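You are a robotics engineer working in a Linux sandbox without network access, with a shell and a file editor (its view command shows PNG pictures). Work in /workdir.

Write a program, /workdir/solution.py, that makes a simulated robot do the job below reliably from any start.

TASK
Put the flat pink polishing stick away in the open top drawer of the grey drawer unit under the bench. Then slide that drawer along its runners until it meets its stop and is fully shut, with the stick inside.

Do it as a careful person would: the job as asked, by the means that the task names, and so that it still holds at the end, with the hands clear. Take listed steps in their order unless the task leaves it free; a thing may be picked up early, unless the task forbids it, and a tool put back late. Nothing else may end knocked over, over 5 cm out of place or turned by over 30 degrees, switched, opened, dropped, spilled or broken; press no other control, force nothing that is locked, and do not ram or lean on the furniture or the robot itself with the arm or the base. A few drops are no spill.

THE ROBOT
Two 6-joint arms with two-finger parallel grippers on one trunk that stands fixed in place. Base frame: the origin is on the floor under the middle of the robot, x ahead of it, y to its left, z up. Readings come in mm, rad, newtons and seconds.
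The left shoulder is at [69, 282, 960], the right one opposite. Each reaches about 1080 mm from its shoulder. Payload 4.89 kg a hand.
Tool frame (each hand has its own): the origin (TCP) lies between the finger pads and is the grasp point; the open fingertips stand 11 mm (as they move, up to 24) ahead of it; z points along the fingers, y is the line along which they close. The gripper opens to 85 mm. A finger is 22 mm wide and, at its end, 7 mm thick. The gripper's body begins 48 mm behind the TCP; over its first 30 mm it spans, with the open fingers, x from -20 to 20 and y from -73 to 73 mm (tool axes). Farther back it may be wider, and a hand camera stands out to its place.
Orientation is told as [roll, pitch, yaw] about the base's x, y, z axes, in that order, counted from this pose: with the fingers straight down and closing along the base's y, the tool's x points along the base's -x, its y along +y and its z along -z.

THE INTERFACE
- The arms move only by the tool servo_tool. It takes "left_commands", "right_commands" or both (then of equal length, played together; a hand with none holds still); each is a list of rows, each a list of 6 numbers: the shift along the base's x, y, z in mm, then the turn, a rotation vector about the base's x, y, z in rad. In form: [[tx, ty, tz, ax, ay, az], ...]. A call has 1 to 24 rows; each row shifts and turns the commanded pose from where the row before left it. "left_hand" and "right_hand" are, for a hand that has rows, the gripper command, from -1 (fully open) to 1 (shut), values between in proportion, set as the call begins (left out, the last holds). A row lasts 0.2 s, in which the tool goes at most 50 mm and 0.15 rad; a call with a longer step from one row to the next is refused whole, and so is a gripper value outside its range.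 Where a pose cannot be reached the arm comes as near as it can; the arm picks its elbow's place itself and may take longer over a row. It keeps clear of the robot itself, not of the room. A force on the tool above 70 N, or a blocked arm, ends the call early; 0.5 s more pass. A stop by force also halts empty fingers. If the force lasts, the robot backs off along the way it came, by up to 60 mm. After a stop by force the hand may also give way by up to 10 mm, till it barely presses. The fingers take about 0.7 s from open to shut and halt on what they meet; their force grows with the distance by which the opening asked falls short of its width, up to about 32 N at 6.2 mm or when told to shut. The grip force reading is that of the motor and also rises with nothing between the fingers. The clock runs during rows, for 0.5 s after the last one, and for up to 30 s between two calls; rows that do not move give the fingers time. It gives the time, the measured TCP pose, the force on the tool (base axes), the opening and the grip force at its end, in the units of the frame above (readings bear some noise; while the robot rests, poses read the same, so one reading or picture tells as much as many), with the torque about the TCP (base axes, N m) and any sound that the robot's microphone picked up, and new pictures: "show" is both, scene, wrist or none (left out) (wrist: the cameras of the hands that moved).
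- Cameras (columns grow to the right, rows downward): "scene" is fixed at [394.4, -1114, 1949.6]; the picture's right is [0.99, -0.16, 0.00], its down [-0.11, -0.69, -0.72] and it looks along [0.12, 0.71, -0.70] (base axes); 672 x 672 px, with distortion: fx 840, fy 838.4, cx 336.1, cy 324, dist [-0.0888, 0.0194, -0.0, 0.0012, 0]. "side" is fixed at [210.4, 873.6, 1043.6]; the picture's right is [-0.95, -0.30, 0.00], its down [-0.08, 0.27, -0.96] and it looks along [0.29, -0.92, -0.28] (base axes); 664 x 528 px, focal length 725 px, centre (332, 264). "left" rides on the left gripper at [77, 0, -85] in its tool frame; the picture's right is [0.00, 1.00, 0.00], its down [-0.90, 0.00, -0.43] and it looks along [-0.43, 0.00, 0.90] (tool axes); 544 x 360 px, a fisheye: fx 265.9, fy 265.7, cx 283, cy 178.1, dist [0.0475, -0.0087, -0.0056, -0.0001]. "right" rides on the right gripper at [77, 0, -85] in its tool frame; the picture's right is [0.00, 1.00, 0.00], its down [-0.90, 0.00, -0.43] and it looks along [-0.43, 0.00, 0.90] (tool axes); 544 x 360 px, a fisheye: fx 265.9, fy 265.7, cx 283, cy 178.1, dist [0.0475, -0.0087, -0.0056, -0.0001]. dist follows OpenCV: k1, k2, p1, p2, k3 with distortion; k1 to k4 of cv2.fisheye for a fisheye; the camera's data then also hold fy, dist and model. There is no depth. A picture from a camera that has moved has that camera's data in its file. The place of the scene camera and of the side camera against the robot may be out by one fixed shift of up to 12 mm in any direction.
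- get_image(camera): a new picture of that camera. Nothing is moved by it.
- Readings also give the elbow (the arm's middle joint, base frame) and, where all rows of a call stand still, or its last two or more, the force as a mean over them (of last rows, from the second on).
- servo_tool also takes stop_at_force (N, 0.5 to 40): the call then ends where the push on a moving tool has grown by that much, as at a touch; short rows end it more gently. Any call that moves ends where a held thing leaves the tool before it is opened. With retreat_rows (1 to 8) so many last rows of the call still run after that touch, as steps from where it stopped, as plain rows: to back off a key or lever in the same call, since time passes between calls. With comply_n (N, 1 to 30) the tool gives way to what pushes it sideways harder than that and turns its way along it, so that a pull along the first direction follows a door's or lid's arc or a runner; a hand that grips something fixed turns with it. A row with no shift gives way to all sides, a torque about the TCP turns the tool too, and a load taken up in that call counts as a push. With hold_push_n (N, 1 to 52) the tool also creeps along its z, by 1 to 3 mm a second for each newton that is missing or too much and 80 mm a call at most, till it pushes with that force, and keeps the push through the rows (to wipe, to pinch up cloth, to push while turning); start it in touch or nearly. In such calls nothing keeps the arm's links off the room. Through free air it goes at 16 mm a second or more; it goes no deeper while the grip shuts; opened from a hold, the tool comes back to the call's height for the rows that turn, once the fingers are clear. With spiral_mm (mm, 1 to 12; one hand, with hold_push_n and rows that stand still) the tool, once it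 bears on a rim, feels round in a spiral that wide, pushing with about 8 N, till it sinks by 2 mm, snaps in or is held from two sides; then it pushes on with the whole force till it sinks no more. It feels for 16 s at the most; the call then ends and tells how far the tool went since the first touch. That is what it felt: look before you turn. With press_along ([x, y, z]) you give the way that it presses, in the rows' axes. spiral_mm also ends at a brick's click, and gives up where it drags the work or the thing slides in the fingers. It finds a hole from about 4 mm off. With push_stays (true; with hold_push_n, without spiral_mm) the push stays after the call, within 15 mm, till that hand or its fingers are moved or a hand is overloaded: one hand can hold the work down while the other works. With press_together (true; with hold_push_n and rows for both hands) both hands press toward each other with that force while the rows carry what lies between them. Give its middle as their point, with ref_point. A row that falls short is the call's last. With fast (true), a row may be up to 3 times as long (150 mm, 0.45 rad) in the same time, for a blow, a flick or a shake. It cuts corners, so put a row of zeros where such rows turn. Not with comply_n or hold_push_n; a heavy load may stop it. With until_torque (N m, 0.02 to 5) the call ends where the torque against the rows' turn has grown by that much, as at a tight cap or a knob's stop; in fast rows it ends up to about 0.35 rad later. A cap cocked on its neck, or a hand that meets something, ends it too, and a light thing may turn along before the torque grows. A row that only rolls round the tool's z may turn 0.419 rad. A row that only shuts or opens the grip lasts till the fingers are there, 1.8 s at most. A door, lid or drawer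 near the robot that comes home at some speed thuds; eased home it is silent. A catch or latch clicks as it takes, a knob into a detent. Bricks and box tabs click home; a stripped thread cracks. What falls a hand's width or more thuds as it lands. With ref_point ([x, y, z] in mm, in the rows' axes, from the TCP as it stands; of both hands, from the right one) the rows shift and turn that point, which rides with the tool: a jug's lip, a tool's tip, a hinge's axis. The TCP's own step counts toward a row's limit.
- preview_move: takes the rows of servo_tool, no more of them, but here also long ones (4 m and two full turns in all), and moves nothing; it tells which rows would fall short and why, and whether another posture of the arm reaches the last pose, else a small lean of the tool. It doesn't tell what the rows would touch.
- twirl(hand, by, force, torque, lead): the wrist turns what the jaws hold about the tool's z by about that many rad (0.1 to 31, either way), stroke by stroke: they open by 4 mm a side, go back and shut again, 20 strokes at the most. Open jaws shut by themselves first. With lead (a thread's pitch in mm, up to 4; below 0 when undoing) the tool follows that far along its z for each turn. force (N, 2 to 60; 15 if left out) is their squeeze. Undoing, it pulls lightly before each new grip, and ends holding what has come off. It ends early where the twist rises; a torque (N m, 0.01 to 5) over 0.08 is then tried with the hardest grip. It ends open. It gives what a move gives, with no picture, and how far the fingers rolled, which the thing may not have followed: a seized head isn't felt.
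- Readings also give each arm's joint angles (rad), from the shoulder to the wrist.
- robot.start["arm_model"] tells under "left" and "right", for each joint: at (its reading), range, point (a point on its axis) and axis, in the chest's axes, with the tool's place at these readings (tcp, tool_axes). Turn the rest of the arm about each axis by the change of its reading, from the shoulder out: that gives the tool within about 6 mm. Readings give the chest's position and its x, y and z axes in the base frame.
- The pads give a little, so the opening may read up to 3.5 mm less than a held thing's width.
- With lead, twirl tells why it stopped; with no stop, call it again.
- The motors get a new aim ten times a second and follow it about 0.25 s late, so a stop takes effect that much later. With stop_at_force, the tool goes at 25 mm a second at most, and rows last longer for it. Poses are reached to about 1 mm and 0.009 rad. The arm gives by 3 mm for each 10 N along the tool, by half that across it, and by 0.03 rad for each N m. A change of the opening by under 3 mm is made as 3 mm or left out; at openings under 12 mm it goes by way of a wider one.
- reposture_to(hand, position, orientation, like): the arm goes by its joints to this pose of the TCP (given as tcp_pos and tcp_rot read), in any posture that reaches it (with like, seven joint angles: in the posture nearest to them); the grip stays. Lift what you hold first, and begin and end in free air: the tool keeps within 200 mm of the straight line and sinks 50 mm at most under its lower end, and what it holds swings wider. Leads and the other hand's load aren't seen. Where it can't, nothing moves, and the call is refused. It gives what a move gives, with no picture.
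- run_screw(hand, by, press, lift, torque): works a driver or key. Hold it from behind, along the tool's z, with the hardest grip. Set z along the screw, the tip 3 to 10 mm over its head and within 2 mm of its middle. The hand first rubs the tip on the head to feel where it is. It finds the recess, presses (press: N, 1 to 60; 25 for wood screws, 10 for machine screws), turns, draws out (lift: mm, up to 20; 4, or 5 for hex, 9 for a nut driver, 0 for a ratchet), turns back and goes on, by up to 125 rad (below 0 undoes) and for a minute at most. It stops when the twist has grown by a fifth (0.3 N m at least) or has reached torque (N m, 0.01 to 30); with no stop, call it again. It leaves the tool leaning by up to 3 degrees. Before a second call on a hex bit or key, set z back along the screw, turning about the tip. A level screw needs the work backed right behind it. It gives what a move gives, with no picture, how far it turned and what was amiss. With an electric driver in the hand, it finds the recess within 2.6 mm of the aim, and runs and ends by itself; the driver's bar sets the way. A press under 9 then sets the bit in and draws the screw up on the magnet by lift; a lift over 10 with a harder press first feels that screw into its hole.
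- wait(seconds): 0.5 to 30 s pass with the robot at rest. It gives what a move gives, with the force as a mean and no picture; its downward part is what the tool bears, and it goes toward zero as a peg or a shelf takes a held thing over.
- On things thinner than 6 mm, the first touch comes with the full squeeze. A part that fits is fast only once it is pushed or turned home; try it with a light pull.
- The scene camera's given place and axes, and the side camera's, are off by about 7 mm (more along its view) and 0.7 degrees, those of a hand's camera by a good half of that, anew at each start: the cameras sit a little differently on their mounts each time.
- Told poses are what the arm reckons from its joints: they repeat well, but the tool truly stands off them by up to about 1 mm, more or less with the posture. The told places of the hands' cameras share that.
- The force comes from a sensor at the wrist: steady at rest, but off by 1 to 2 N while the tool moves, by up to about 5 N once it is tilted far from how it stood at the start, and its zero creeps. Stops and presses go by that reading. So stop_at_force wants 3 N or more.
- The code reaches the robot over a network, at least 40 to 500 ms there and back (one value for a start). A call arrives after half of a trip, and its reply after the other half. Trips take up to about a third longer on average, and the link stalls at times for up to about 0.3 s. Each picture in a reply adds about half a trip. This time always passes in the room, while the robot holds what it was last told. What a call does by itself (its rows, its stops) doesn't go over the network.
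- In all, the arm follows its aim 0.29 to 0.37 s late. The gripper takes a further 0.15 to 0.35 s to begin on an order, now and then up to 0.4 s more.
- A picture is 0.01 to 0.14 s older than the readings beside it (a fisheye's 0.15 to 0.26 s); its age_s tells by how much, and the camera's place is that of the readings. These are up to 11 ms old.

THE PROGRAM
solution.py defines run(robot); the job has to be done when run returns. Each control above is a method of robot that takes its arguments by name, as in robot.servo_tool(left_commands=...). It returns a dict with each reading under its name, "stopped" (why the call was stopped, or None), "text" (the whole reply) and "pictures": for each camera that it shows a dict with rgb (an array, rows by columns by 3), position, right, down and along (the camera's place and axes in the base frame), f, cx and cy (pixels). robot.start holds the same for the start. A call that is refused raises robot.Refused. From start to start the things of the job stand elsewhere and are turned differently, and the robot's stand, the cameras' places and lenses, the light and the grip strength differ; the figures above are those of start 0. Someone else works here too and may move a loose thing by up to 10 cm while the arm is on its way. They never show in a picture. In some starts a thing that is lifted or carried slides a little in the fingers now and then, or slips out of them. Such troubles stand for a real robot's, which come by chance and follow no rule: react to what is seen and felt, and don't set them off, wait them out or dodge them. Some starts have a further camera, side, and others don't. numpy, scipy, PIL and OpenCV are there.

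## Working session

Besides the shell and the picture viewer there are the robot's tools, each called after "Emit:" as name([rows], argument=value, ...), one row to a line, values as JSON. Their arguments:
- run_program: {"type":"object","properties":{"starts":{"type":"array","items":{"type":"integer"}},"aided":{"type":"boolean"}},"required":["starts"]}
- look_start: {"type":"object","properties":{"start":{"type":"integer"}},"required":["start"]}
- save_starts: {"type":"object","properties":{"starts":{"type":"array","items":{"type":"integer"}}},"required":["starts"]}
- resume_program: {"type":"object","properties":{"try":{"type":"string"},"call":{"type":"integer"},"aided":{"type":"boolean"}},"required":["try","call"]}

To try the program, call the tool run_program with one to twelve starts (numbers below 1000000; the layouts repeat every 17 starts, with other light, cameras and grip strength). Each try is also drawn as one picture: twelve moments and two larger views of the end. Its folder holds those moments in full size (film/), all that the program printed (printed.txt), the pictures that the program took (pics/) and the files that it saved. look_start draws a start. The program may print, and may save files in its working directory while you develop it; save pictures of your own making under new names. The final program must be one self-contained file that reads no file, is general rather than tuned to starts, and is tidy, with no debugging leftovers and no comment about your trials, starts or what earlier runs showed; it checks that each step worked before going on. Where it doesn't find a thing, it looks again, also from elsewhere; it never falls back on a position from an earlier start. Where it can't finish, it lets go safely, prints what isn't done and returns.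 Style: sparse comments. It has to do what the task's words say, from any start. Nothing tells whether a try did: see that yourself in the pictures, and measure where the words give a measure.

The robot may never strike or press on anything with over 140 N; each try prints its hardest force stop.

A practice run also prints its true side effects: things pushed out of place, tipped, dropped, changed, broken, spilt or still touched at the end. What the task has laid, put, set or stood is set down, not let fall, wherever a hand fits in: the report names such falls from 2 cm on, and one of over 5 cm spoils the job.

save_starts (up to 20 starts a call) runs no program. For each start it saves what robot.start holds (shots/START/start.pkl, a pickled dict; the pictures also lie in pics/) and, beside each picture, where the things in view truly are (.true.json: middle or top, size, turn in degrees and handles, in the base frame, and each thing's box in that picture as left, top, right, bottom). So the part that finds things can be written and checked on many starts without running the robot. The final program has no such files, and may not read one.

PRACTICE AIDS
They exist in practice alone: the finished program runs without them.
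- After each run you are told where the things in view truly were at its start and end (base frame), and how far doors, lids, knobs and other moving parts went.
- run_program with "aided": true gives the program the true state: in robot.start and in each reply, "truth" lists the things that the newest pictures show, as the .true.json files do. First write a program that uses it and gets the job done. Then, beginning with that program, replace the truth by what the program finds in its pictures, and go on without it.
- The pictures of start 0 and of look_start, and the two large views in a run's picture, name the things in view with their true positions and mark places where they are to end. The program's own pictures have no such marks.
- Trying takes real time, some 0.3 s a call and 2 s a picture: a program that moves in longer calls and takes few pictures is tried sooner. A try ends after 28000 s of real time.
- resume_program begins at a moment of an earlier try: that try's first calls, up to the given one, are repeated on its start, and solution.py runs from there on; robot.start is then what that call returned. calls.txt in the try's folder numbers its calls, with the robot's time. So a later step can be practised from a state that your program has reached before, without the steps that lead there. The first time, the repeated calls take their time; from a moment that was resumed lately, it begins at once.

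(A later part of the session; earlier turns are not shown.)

Emit:
run_program(starts=[0,1,2,3,4,5,6,7,8], aided=true)

```text
start 0: the program ran to its end; ended at 13 s after 12 calls; force stops 0; side effects: none; picture: runs/003_start0/film.png
truly, at the start (base frame, mm): polishing stick middle [911.0, -82.0, 756.0], turned -149.0 degrees; top drawer unit drawer inside top [713.0, 90.0, 490.0], turned -90.0 degrees; top drawer unit drawer middle [653.0, 90.0, 503.0], slid to 300.0 (shut 0.0, open 455.0); sample box middle [835.0, 270.0, 784.0], turned -90.0 degrees; press ram middle [980.0, -200.0, 919.0], slid to -0.0 (shut 0.0, open 42.0); kitchen scale tare button middle [974.0, 205.0, 769.0], slid to -0.0 (shut 0.0, open 2.0)
truly, at the end (base frame, mm): polishing stick middle [911.0, -82.0, 756.0], turned -149.0 degrees; top drawer unit drawer inside top [713.0, 90.0, 490.0], turned -90.0 degrees; top drawer unit drawer middle [653.0, 90.0, 503.0], slid to 300.0 (shut 0.0, open 455.0); press ram middle [980.0, -200.0, 919.0], slid to -0.0 (shut 0.0, open 42.0); ink pad middle [1014.0, 30.0, 757.0], turned -90.0 degrees; ink pad lid middle [1087.0, 30.0, 752.0], turned to 180.0 degrees (shut 0.0, open 180.0); press lever middle [1043.0, -247.0, 987.0], turned to -0.0 degrees (shut 0.0, open 105.0); kitchen scale tare button middle [974.0, 205.0, 769.0], slid to -0.0 (shut 0.0, open 2.0); black marker middle [1132.0, 133.0, 757.0], turned -87.0 degrees; rubber stamp middle [1200.0, 30.0, 789.0], turned -90.0 degrees; sample box middle [835.0, 270.0, 784.0], turned -90.0 degrees; marker cap middle [1190.0, 133.0, 759.0], turned -87.0 degrees; leaf sprig middle [889.0, -493.0, 771.0], turned 110.0 degrees; fume fan cord middle [1218.0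, -298.0, 763.0]; creased face half middle [867.0, -501.0, 780.0], turned 110.0 degrees; unglued toy peach middle [867.0, -501.0, 763.0], turned 110.0 degrees
truly, parts that move: top drawer unit drawer slides from 0 (shut) to 455 (open) mm: 300 at the start, 300 to 300 on the way, 300 at the end; press ram slides from 0 (shut) to 42 (open) mm: -0 at the start, -0 to -0 on the way, -0 at the end; kitchen scale tare button slides from 0 (shut) to 2 (open) mm: -0 at the start, -0 to -0 on the way, -0 at the end; press lever turns from 0 (shut) to 105 (open) degrees: -0 at the start, -0 to -0 on the way, -0 at the end; ink pad lid turns from 0 (shut) to 180 (open) degrees: 180 at the start, 180 to 180 on the way, 180 at the end
right [412.  90. 516.] [(5, 'ok'), (10, 'ok'), (15, 'ok'), (20, 'ok'), (25, 'ok')] [[911.0, -82.0, 756.0], [911.0, -82.0, 756.0]]

start 1: the program ran to its end; ended at 15 s after 12 calls; force stops 0; side effects: none; picture: runs/003_start1/film.png
truly, at the start (base frame, mm): polishing stick middle [784.0, -141.0, 756.0], turned -84.0 degrees; top drawer unit drawer inside top [763.0, 40.0, 490.0], turned -90.0 degrees; top drawer unit drawer middle [703.0, 40.0, 503.0], slid to 300.0 (shut 0.0, open 455.0); press ram middle [1030.0, -250.0, 919.0], slid to -0.0 (shut 0.0, open 42.0); leaf sprig middle [830.0, -587.0, 771.0], turned -100.0 degrees; creased face half middle [853.0, -591.0, 780.0], turned -100.0 degrees; creased face half middle [917.0, -551.0, 780.0], turned 110.0 degrees; unglued toy peach middle [853.0, -591.0, 763.0], turned -100.0 degrees; sample box middle [885.0, 220.0, 784.0], turned -90.0 degrees; unglued toy peach middle [917.0, -551.0, 763.0], turned 110.0 degrees; leaf sprig middle [939.0, -543.0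, 771.0], turned 110.0 degrees; shallow steel tray middle [878.0, -612.0, 765.0], turned -95.0 degrees; cardboard liner middle [878.0, -612.0, 753.0], turned -95.0 degrees; press lever middle [1093.0, -297.0, 987.0], turned to -0.0 degrees (shut 0.0, open 105.0); toy peach middle [819.0, -656.0, 771.0], turned -110.0 degrees; creased face half middle [879.0, -663.0, 780.0], turned -30.0 degrees
truly, at the end (base frame, mm): polishing stick middle [784.0, -141.0, 756.0], turned -84.0 degrees; top drawer unit drawer inside top [763.0, 40.0, 490.0], turned -90.0 degrees; top drawer unit drawer middle [703.0, 40.0, 503.0], slid to 300.0 (shut 0.0, open 455.0); press ram middle [1030.0, -250.0, 919.0], slid to -0.0 (shut 0.0, open 42.0); ink pad middle [1063.0, -20.0, 757.0], turned -90.0 degrees; sample box middle [885.0, 220.0, 784.0], turned -90.0 degrees; kitchen scale tare button middle [1024.0, 155.0, 769.0], slid to -0.0 (shut 0.0, open 2.0); ink pad lid middle [1136.0, -20.0, 752.0], turned to 180.0 degrees (shut 0.0, open 180.0); press lever middle [1093.0, -297.0, 987.0], turned to -0.0 degrees (shut 0.0, open 105.0)
truly, parts that move: top drawer unit drawer slides from 0 (shut) to 455 (open) mm: 300 at the start, 300 to 300 on the way, 300 at the end; press ram slides from 0 (shut) to 42 (open) mm: -0 at the start, -0 to -0 on the way, -0 at the end; press lever turns from 0 (shut) to 105 (open) degrees: -0 at the start, -0 to -0 on the way, -0 at the end; kitchen scale tare button slides from 0 (shut) to 2 (open) mm: -0 at the start, -0 to -0 on the way, -0 at the end; ink pad lid turns from 0 (shut) to 180 (open) degrees: 180 at the start, 180 to 180 on the way, 180 at the end
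right [462.  40. 516.] [(5, 'ok'), (10, 'ok'), (15, 'ok'), (20, 'ok'), (25, 'ok')] [[784.0, -141.0, 756.0], [784.0, -141.0, 756.0]]

start 2: the program ran to its end; ended at 16 s after 12 calls; force stops 0; side effects: none; picture: runs/003_start2/film.png
truly, at the start (base frame, mm): polishing stick middle [744.0, -141.0, 756.0], turned 156.0 degrees; top drawer unit drawer inside top [713.0, 140.0, 490.0], turned -90.0 degrees; top drawer unit drawer middle [653.0, 140.0, 503.0], slid to 300.0 (shut 0.0, open 455.0); sample box middle [835.0, 320.0, 784.0], turned -90.0 degrees; kitchen scale tare button middle [974.0, 255.0, 769.0], slid to -0.0 (shut 0.0, open 2.0)
truly, at the end (base frame, mm): polishing stick middle [744.0, -141.0, 756.0], turned 156.0 degrees; top drawer unit drawer inside top [713.0, 140.0, 490.0], turned -90.0 degrees; top drawer unit drawer middle [653.0, 140.0, 503.0], slid to 300.0 (shut 0.0, open 455.0); press ram middle [980.0, -150.0, 919.0], slid to -0.0 (shut 0.0, open 42.0); press lever middle [1043.0, -197.0, 987.0], turned to -0.0 degrees (shut 0.0, open 105.0); creased face half middle [867.0, -451.0, 780.0], turned 110.0 degrees; unglued toy peach middle [867.0, -451.0, 763.0], turned 110.0 degrees; leaf sprig middle [889.0, -443.0, 771.0], turned 110.0 degrees; leaf sprig middle [780.0, -487.0, 771.0], turned -100.0 degrees; ink pad middle [1014.0, 80.0, 757.0], turned -90.0 degrees; creased face half middle [803.0, -491.0, 780.0], turned -100.0 degrees; unglued toy peach middle [803.0, -491.0, 763.0], turned -100.0 degrees; shallow steel tray middle [828.0, -512.0, 765.0], turned -95.0 degrees; sample box middle [835.0, 320.0, 784.0], turned -90.0 degrees; cardboard liner middle [828.0, -512.0, 753.0], turned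 -95.0 degrees; toy peach middle [608.0, -331.0, 495.0], turned -174.0 degrees
truly, parts that move: top drawer unit drawer slides from 0 (shut) to 455 (open) mm: 300 at the start, 300 to 300 on the way, 300 at the end; kitchen scale tare button slides from 0 (shut) to 2 (open) mm: -0 at the start, -0 to -0 on the way, -0 at the end; press ram slides from 0 (shut) to 42 (open) mm: -0 at the start, -0 to -0 on the way, -0 at the end; press lever turns from 0 (shut) to 105 (open) degrees: -0 at the start, -0 to -0 on the way, -0 at the end; ink pad lid turns from 0 (shut) to 180 (open) degrees: 180 at the start, 180 to 180 on the way, 180 at the end
right [412. 140. 516.] [(5, 'ok'), (10, 'ok'), (15, 'ok'), (20, 'ok'), (25, 'ok')] [[744.0, -141.0, 756.0], [744.0, -141.0, 756.0]]

start 3: the program ran to its end; ended at 16 s after 12 calls; force stops 0; side effects: none; picture: runs/003_start3/film.png
truly, at the start (base frame, mm): polishing stick middle [892.0, -37.0, 756.0], turned 123.0 degrees; top drawer unit drawer inside top [713.0, 90.0, 490.0], turned -90.0 degrees; top drawer unit drawer middle [653.0, 90.0, 503.0], slid to 300.0 (shut 0.0, open 455.0); sample box middle [835.0, 270.0, 784.0], turned -90.0 degrees; press ram middle [980.0, -200.0, 919.0], slid to -0.0 (shut 0.0, open 42.0); kitchen scale tare button middle [974.0, 205.0, 769.0], slid to -0.0 (shut 0.0, open 2.0)
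truly, at the end (base frame, mm): polishing stick middle [892.0, -37.0, 756.0], turned 123.0 degrees; top drawer unit drawer inside top [713.0, 90.0, 490.0], turned -90.0 degrees; top drawer unit drawer middle [653.0, 90.0, 503.0], slid to 300.0 (shut 0.0, open 455.0); ink pad middle [1014.0, 30.0, 757.0], turned -90.0 degrees; ink pad lid middle [1087.0, 30.0, 752.0], turned to 180.0 degrees (shut 0.0, open 180.0); press ram middle [980.0, -200.0, 919.0], slid to -0.0 (shut 0.0, open 42.0); kitchen scale tare button middle [974.0, 205.0, 769.0], slid to -0.0 (shut 0.0, open 2.0); sample box middle [835.0, 270.0, 784.0], turned -90.0 degrees; black marker middle [1132.0, 133.0, 757.0], turned -87.0 degrees; press lever middle [1043.0, -247.0, 987.0], turned to -0.0 degrees (shut 0.0, open 105.0); kitchen scale middle [1060.0, 260.0, 759.0], turned -90.0 degrees; rubber stamp middle [1200.0, 30.0, 789.0], turned -90.0 degrees; marker cap middle [1190.0, 133.0, 759.0], turned -87.0 degrees; fume fan plug middle [1288.0, -190.0, 860.0], turned -90.0 degrees
truly, parts that move: top drawer unit drawer slides from 0 (shut) to 455 (open) mm: 300 at the start, 300 to 300 on the way, 300 at the end; press ram slides from 0 (shut) to 42 (open) mm: -0 at the start, -0 to -0 on the way, -0 at the end; kitchen scale tare button slides from 0 (shut) to 2 (open) mm: -0 at the start, -0 to -0 on the way, -0 at the end; press lever turns from 0 (shut) to 105 (open) degrees: -0 at the start, -0 to -0 on the way, -0 at the end; ink pad lid turns from 0 (shut) to 180 (open) degrees: 180 at the start, 180 to 180 on the way, 180 at the end
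right [412.  90. 516.] [(5, 'ok'), (10, 'ok'), (15, 'ok'), (20, 'ok'), (25, 'ok')] [[892.0, -37.0, 756.0], [892.0, -37.0, 756.0]]

start 4: the program ran to its end; ended at 18 s after 12 calls; force stops 0; side effects: none; picture: runs/003_start4/film.png
truly, at the start (base frame, mm): polishing stick middle [952.0, -18.0, 756.0], turned -140.0 degrees; top drawer unit drawer inside top [763.0, 90.0, 490.0], turned -90.0 degrees; top drawer unit drawer middle [703.0, 90.0, 503.0], slid to 300.0 (shut 0.0, open 455.0); sample box middle [885.0, 270.0, 784.0], turned -90.0 degrees
truly, at the end (base frame, mm): polishing stick middle [952.0, -18.0, 756.0], turned -140.0 degrees; top drawer unit drawer inside top [763.0, 90.0, 490.0], turned -90.0 degrees; top drawer unit drawer middle [703.0, 90.0, 503.0], slid to 300.0 (shut 0.0, open 455.0); ink pad middle [1064.0, 30.0, 757.0], turned -90.0 degrees; press ram middle [1030.0, -200.0, 919.0], slid to -0.0 (shut 0.0, open 42.0); ink pad lid middle [1137.0, 30.0, 752.0], turned to 180.0 degrees (shut 0.0, open 180.0); kitchen scale tare button middle [1024.0, 205.0, 769.0], slid to -0.0 (shut 0.0, open 2.0); press lever middle [1093.0, -247.0, 987.0], turned to -0.0 degrees (shut 0.0, open 105.0); sample box middle [885.0, 270.0, 784.0], turned -90.0 degrees; black marker middle [1182.0, 133.0, 757.0], turned -87.0 degrees; rubber stamp middle [1250.0, 30.0, 789.0], turned -90.0 degrees; kitchen scale middle [1110.0, 260.0, 759.0], turned -90.0 degrees; marker cap middle [1240.0, 133.0, 759.0], turned -87.0 degrees; fume fan plug middle [1338.0, -190.0, 860.0], turned -90.0 degrees; fume fan cord middle [1268.0, -298.0, 763.0]
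truly, parts that move: top drawer unit drawer slides from 0 (shut) to 455 (open) mm: 300 at the start, 300 to 300 on the way, 300 at the end; press ram slides from 0 (shut) to 42 (open) mm: -0 at the start, -0 to -0 on the way, -0 at the end; kitchen scale tare button slides from 0 (shut) to 2 (open) mm: -0 at the start, -0 to -0 on the way, -0 at the end; press lever turns from 0 (shut) to 105 (open) degrees: -0 at the start, -0 to -0 on the way, -0 at the end; ink pad lid turns from 0 (shut) to 180 (open) degrees: 180 at the start, 180 to 180 on the way, 180 at the end
right [462.  90. 516.] [(5, 'ok'), (10, 'ok'), (15, 'ok'), (20, 'ok'), (25, 'ok')] [[952.0, -18.0, 756.0], [952.0, -18.0, 756.0]]

start 5: the program ran to its end; ended at 16 s after 12 calls; force stops 0; side effects: none; picture: runs/003_start5/film.png
truly, at the start (base frame, mm): polishing stick middle [788.0, 275.0, 756.0], turned 72.0 degrees; top drawer unit drawer inside top [763.0, 140.0, 490.0], turned -90.0 degrees; top drawer unit drawer middle [703.0, 140.0, 503.0], slid to 300.0 (shut 0.0, open 455.0); press ram middle [1030.0, -150.0, 919.0], slid to -0.0 (shut 0.0, open 42.0); leaf sprig middle [830.0, -487.0, 771.0], turned -100.0 degrees; creased face half middle [853.0, -491.0, 780.0], turned -100.0 degrees; unglued toy peach middle [853.0, -491.0, 763.0], turned -100.0 degrees; creased face half middle [917.0, -451.0, 780.0], turned 110.0 degrees
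truly, at the end (base frame, mm): polishing stick middle [788.0, 275.0, 756.0], turned 72.0 degrees; top drawer unit drawer inside top [763.0, 140.0, 490.0], turned -90.0 degrees; top drawer unit drawer middle [703.0, 140.0, 503.0], slid to 300.0 (shut 0.0, open 455.0); sample box middle [885.0, 320.0, 784.0], turned -90.0 degrees; kitchen scale tare button middle [1024.0, 255.0, 769.0], slid to -0.0 (shut 0.0, open 2.0); kitchen scale middle [1110.0, 310.0, 759.0], turned -90.0 degrees; ink pad middle [1064.0, 80.0, 757.0], turned -90.0 degrees; leaf sprig middle [830.0, -487.0, 771.0], turned -100.0 degrees; toy peach middle [819.0, -556.0, 771.0], turned -110.0 degrees; creased face half middle [853.0, -491.0, 780.0], turned -100.0 degrees; ink pad lid middle [1137.0, 80.0, 752.0], turned to 180.0 degrees (shut 0.0, open 180.0); unglued toy peach middle [853.0, -491.0, 763.0], turned -100.0 degrees; black marker middle [1182.0, 183.0, 757.0], turned -87.0 degrees; shallow steel tray middle [878.0, -512.0, 765.0], turned -95.0 degrees; toy peach middle [838.0, -620.0, 771.0], turned 40.0 degrees; creased face half middle [879.0, -563.0, 780.0], turned -30.0 degrees
truly, parts that move: top drawer unit drawer slides from 0 (shut) to 455 (open) mm: 300 at the start, 300 to 300 on the way, 300 at the end; press ram slides from 0 (shut) to 42 (open) mm: -0 at the start, -0 to -0 on the way, -0 at the end; kitchen scale tare button slides from 0 (shut) to 2 (open) mm: -0 at the start, -0 to -0 on the way, -0 at the end; press lever turns from 0 (shut) to 105 (open) degrees: -0 at the start, -0 to -0 on the way, -0 at the end; ink pad lid turns from 0 (shut) to 180 (open) degrees: 180 at the start, 180 to 180 on the way, 180 at the end
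left [462. 140. 516.] [(5, 'ok'), (10, 'ok'), (15, 'ok'), (20, 'ok'), (25, 'ok')] [[788.0, 275.0, 756.0], [788.0, 275.0, 756.0]]

start 6: the program ran to its end; ended at 21 s after 12 calls; force stops 0; side effects: none; picture: runs/003_start6/film.png
truly, at the start (base frame, mm): polishing stick middle [687.0, 157.0, 756.0], turned 112.0 degrees; top drawer unit drawer inside top [663.0, 90.0, 490.0], turned -90.0 degrees; top drawer unit drawer middle [603.0, 90.0, 503.0], slid to 300.0 (shut 0.0, open 455.0); press ram middle [930.0, -200.0, 919.0], slid to -0.0 (shut 0.0, open 42.0); sample box middle [785.0, 270.0, 784.0], turned -90.0 degrees; press lever middle [993.0, -247.0, 987.0], turned to -0.0 degrees (shut 0.0, open 105.0); leaf sprig middle [730.0, -537.0, 771.0], turned -100.0 degrees; creased face half middle [817.0, -501.0, 780.0], turned 110.0 degrees; creased face half middle [753.0, -541.0, 780.0], turned -100.0 degrees; unglued toy peach middle [817.0, -501.0, 763.0], turned 110.0 degrees; unglued toy peach middle [753.0, -541.0, 763.0], turned -100.0 degrees; leaf sprig middle [839.0, -493.0, 771.0], turned 110.0 degrees
truly, at the end (base frame, mm): polishing stick middle [687.0, 157.0, 756.0], turned 112.0 degrees; top drawer unit drawer inside top [663.0, 90.0, 490.0], turned -90.0 degrees; top drawer unit drawer middle [603.0, 90.0, 503.0], slid to 300.0 (shut 0.0, open 455.0); sample box middle [785.0, 270.0, 784.0], turned -90.0 degrees; kitchen scale tare button middle [924.0, 205.0, 769.0], slid to -0.0 (shut 0.0, open 2.0); ink pad middle [964.0, 30.0, 757.0], turned -90.0 degrees; leaf sprig middle [730.0, -537.0, 771.0], turned -100.0 degrees; creased face half middle [753.0, -541.0, 780.0], turned -100.0 degrees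; unglued toy peach middle [753.0, -541.0, 763.0], turned -100.0 degrees; kitchen scale middle [1010.0, 260.0, 759.0], turned -90.0 degrees; toy peach middle [719.0, -606.0, 771.0], turned -110.0 degrees; shallow steel tray middle [778.0, -562.0, 765.0], turned -95.0 degrees; creased face half middle [817.0, -501.0, 780.0], turned 110.0 degrees; cardboard liner middle [778.0, -562.0, 753.0], turned -95.0 degrees; creased face half middle [779.0, -613.0, 780.0], turned -30.0 degrees; unglued toy peach middle [817.0, -501.0, 763.0], turned 110.0 degrees
truly, parts that move: top drawer unit drawer slides from 0 (shut) to 455 (open) mm: 300 at the start, 300 to 300 on the way, 300 at the end; press ram slides from 0 (shut) to 42 (open) mm: -0 at the start, -0 to -0 on the way, -0 at the end; press lever turns from 0 (shut) to 105 (open) degrees: -0 at the start, -0 to -0 on the way, -0 at the end; kitchen scale tare button slides from 0 (shut) to 2 (open) mm: -0 at the start, -0 to -0 on the way, -0 at the end; ink pad lid turns from 0 (shut) to 180 (open) degrees: 180 at the start, 180 to 180 on the way, 180 at the end
left [362.  90. 516.] [(5, 'ok'), (10, 'no'), (15, 'no'), (20, 'no'), (25, 'no')] [[687.0, 157.0, 756.0], [687.0, 157.0, 756.0]]

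start 7: the program ran to its end; ended at 13 s after 12 calls; force stops 0; side effects: none; picture: runs/003_start7/film.png
truly, at the start (base frame, mm): polishing stick middle [770.0, -230.0, 756.0], turned -132.0 degrees; top drawer unit drawer inside top [713.0, 90.0, 490.0], turned -90.0 degrees; top drawer unit drawer middle [653.0, 90.0, 503.0], slid to 300.0 (shut 0.0, open 455.0); press ram middle [980.0, -200.0, 919.0], slid to -0.0 (shut 0.0, open 42.0); sample box middle [835.0, 270.0, 784.0], turned -90.0 degrees; press lever middle [1043.0, -247.0, 987.0], turned to -0.0 degrees (shut 0.0, open 105.0); creased face half middle [867.0, -501.0, 780.0], turned 110.0 degrees; leaf sprig middle [780.0, -537.0, 771.0], turned -100.0 degrees; creased face half middle [803.0, -541.0, 780.0], turned -100.0 degrees; leaf sprig middle [889.0, -493.0, 771.0], turned 110.0 degrees; unglued toy peach middle [867.0, -501.0, 763.0], turned 110.0 degrees; unglued toy peach middle [803.0, -541.0, 763.0], turned -100.0 degrees; kitchen scale tare button middle [974.0, 205.0, 769.0], slid to -0.0 (shut 0.0, open 2.0)
truly, at the end (base frame, mm): polishing stick middle [770.0, -230.0, 756.0], turned -132.0 degrees; top drawer unit drawer inside top [713.0, 90.0, 490.0], turned -90.0 degrees; top drawer unit drawer middle [653.0, 90.0, 503.0], slid to 300.0 (shut 0.0, open 455.0); press ram middle [980.0, -200.0, 919.0], slid to -0.0 (shut 0.0, open 42.0); creased face half middle [867.0, -501.0, 780.0], turned 110.0 degrees; leaf sprig middle [889.0, -493.0, 771.0], turned 110.0 degrees; unglued toy peach middle [867.0, -501.0, 763.0], turned 110.0 degrees; leaf sprig middle [780.0, -537.0, 771.0], turned -100.0 degrees; creased face half middle [803.0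, -541.0, 780.0], turned -100.0 degrees; unglued toy peach middle [803.0, -541.0, 763.0], turned -100.0 degrees; press lever middle [1043.0, -247.0, 987.0], turned to -0.0 degrees (shut 0.0, open 105.0); shallow steel tray middle [828.0, -562.0, 765.0], turned -95.0 degrees; cardboard liner middle [828.0, -562.0, 753.0], turned -95.0 degrees; toy peach middle [769.0, -606.0, 771.0], turned -110.0 degrees; white-marked toy peach middle [873.0, -597.0, 771.0], turned 118.0 degrees; creased face half middle [829.0, -613.0, 780.0], turned -30.0 degrees
truly, parts that move: top drawer unit drawer slides from 0 (shut) to 455 (open) mm: 300 at the start, 300 to 300 on the way, 300 at the end; press ram slides from 0 (shut) to 42 (open) mm: -0 at the start, -0 to -0 on the way, -0 at the end; press lever turns from 0 (shut) to 105 (open) degrees: -0 at the start, -0 to -0 on the way, -0 at the end; kitchen scale tare button slides from 0 (shut) to 2 (open) mm: -0 at the start, -0 to -0 on the way, -0 at the end; ink pad lid turns from 0 (shut) to 180 (open) degrees: 180 at the start, 180 to 180 on the way, 180 at the end
right [412.  90. 516.] [(5, 'ok'), (10, 'ok'), (15, 'ok'), (20, 'ok'), (25, 'ok')] [[770.0, -230.0, 756.0], [770.0, -230.0, 756.0]]

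start 8: the program ran to its end; ended at 17 s after 12 calls; force stops 0; side effects: none; picture: runs/003_start8/film.png
truly, at the start (base frame, mm): polishing stick middle [908.0, 6.0, 756.0], turned -93.0 degrees; top drawer unit drawer inside top [763.0, 140.0, 490.0], turned -90.0 degrees; top drawer unit drawer middle [703.0, 140.0, 503.0], slid to 300.0 (shut 0.0, open 455.0); sample box middle [885.0, 320.0, 784.0], turned -90.0 degrees
truly, at the end (base frame, mm): polishing stick middle [908.0, 6.0, 756.0], turned -93.0 degrees; top drawer unit drawer inside top [763.0, 140.0, 490.0], turned -90.0 degrees; top drawer unit drawer middle [703.0, 140.0, 503.0], slid to 300.0 (shut 0.0, open 455.0); press ram middle [1030.0, -150.0, 919.0], slid to -0.0 (shut 0.0, open 42.0); ink pad middle [1064.0, 80.0, 757.0], turned -90.0 degrees; ink pad lid middle [1137.0, 80.0, 752.0], turned to 180.0 degrees (shut 0.0, open 180.0); press lever middle [1093.0, -197.0, 987.0], turned to -0.0 degrees (shut 0.0, open 105.0); kitchen scale tare button middle [1024.0, 255.0, 769.0], slid to -0.0 (shut 0.0, open 2.0); black marker middle [1182.0, 183.0, 757.0], turned -87.0 degrees; sample box middle [885.0, 320.0, 784.0], turned -90.0 degrees; rubber stamp middle [1250.0, 80.0, 789.0], turned -90.0 degrees; kitchen scale middle [1110.0, 310.0, 759.0], turned -90.0 degrees; marker cap middle [1240.0, 183.0, 759.0], turned -87.0 degrees; leaf sprig middle [939.0, -443.0, 771.0], turned 110.0 degrees; creased face half middle [917.0, -451.0, 780.0], turned 110.0 degrees; unglued toy peach middle [917.0, -451.0, 763.0], turned 110.0 degrees
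truly, parts that move: top drawer unit drawer slides from 0 (shut) to 455 (open) mm: 300 at the start, 300 to 300 on the way, 300 at the end; press ram slides from 0 (shut) to 42 (open) mm: -0 at the start, -0 to -0 on the way, -0 at the end; kitchen scale tare button slides from 0 (shut) to 2 (open) mm: -0 at the start, -0 to -0 on the way, -0 at the end; press lever turns from 0 (shut) to 105 (open) degrees: -0 at the start, -0 to -0 on the way, -0 at the end; ink pad lid turns from 0 (shut) to 180 (open) degrees: 180 at the start, 180 to 180 on the way, 180 at the end
right [462. 140. 516.] [(5, 'ok'), (10, 'ok'), (15, 'ok'), (20, 'ok'), (25, 'ok')] [[908.0, 6.0, 756.0], [908.0, 6.0, 756.0]]
```

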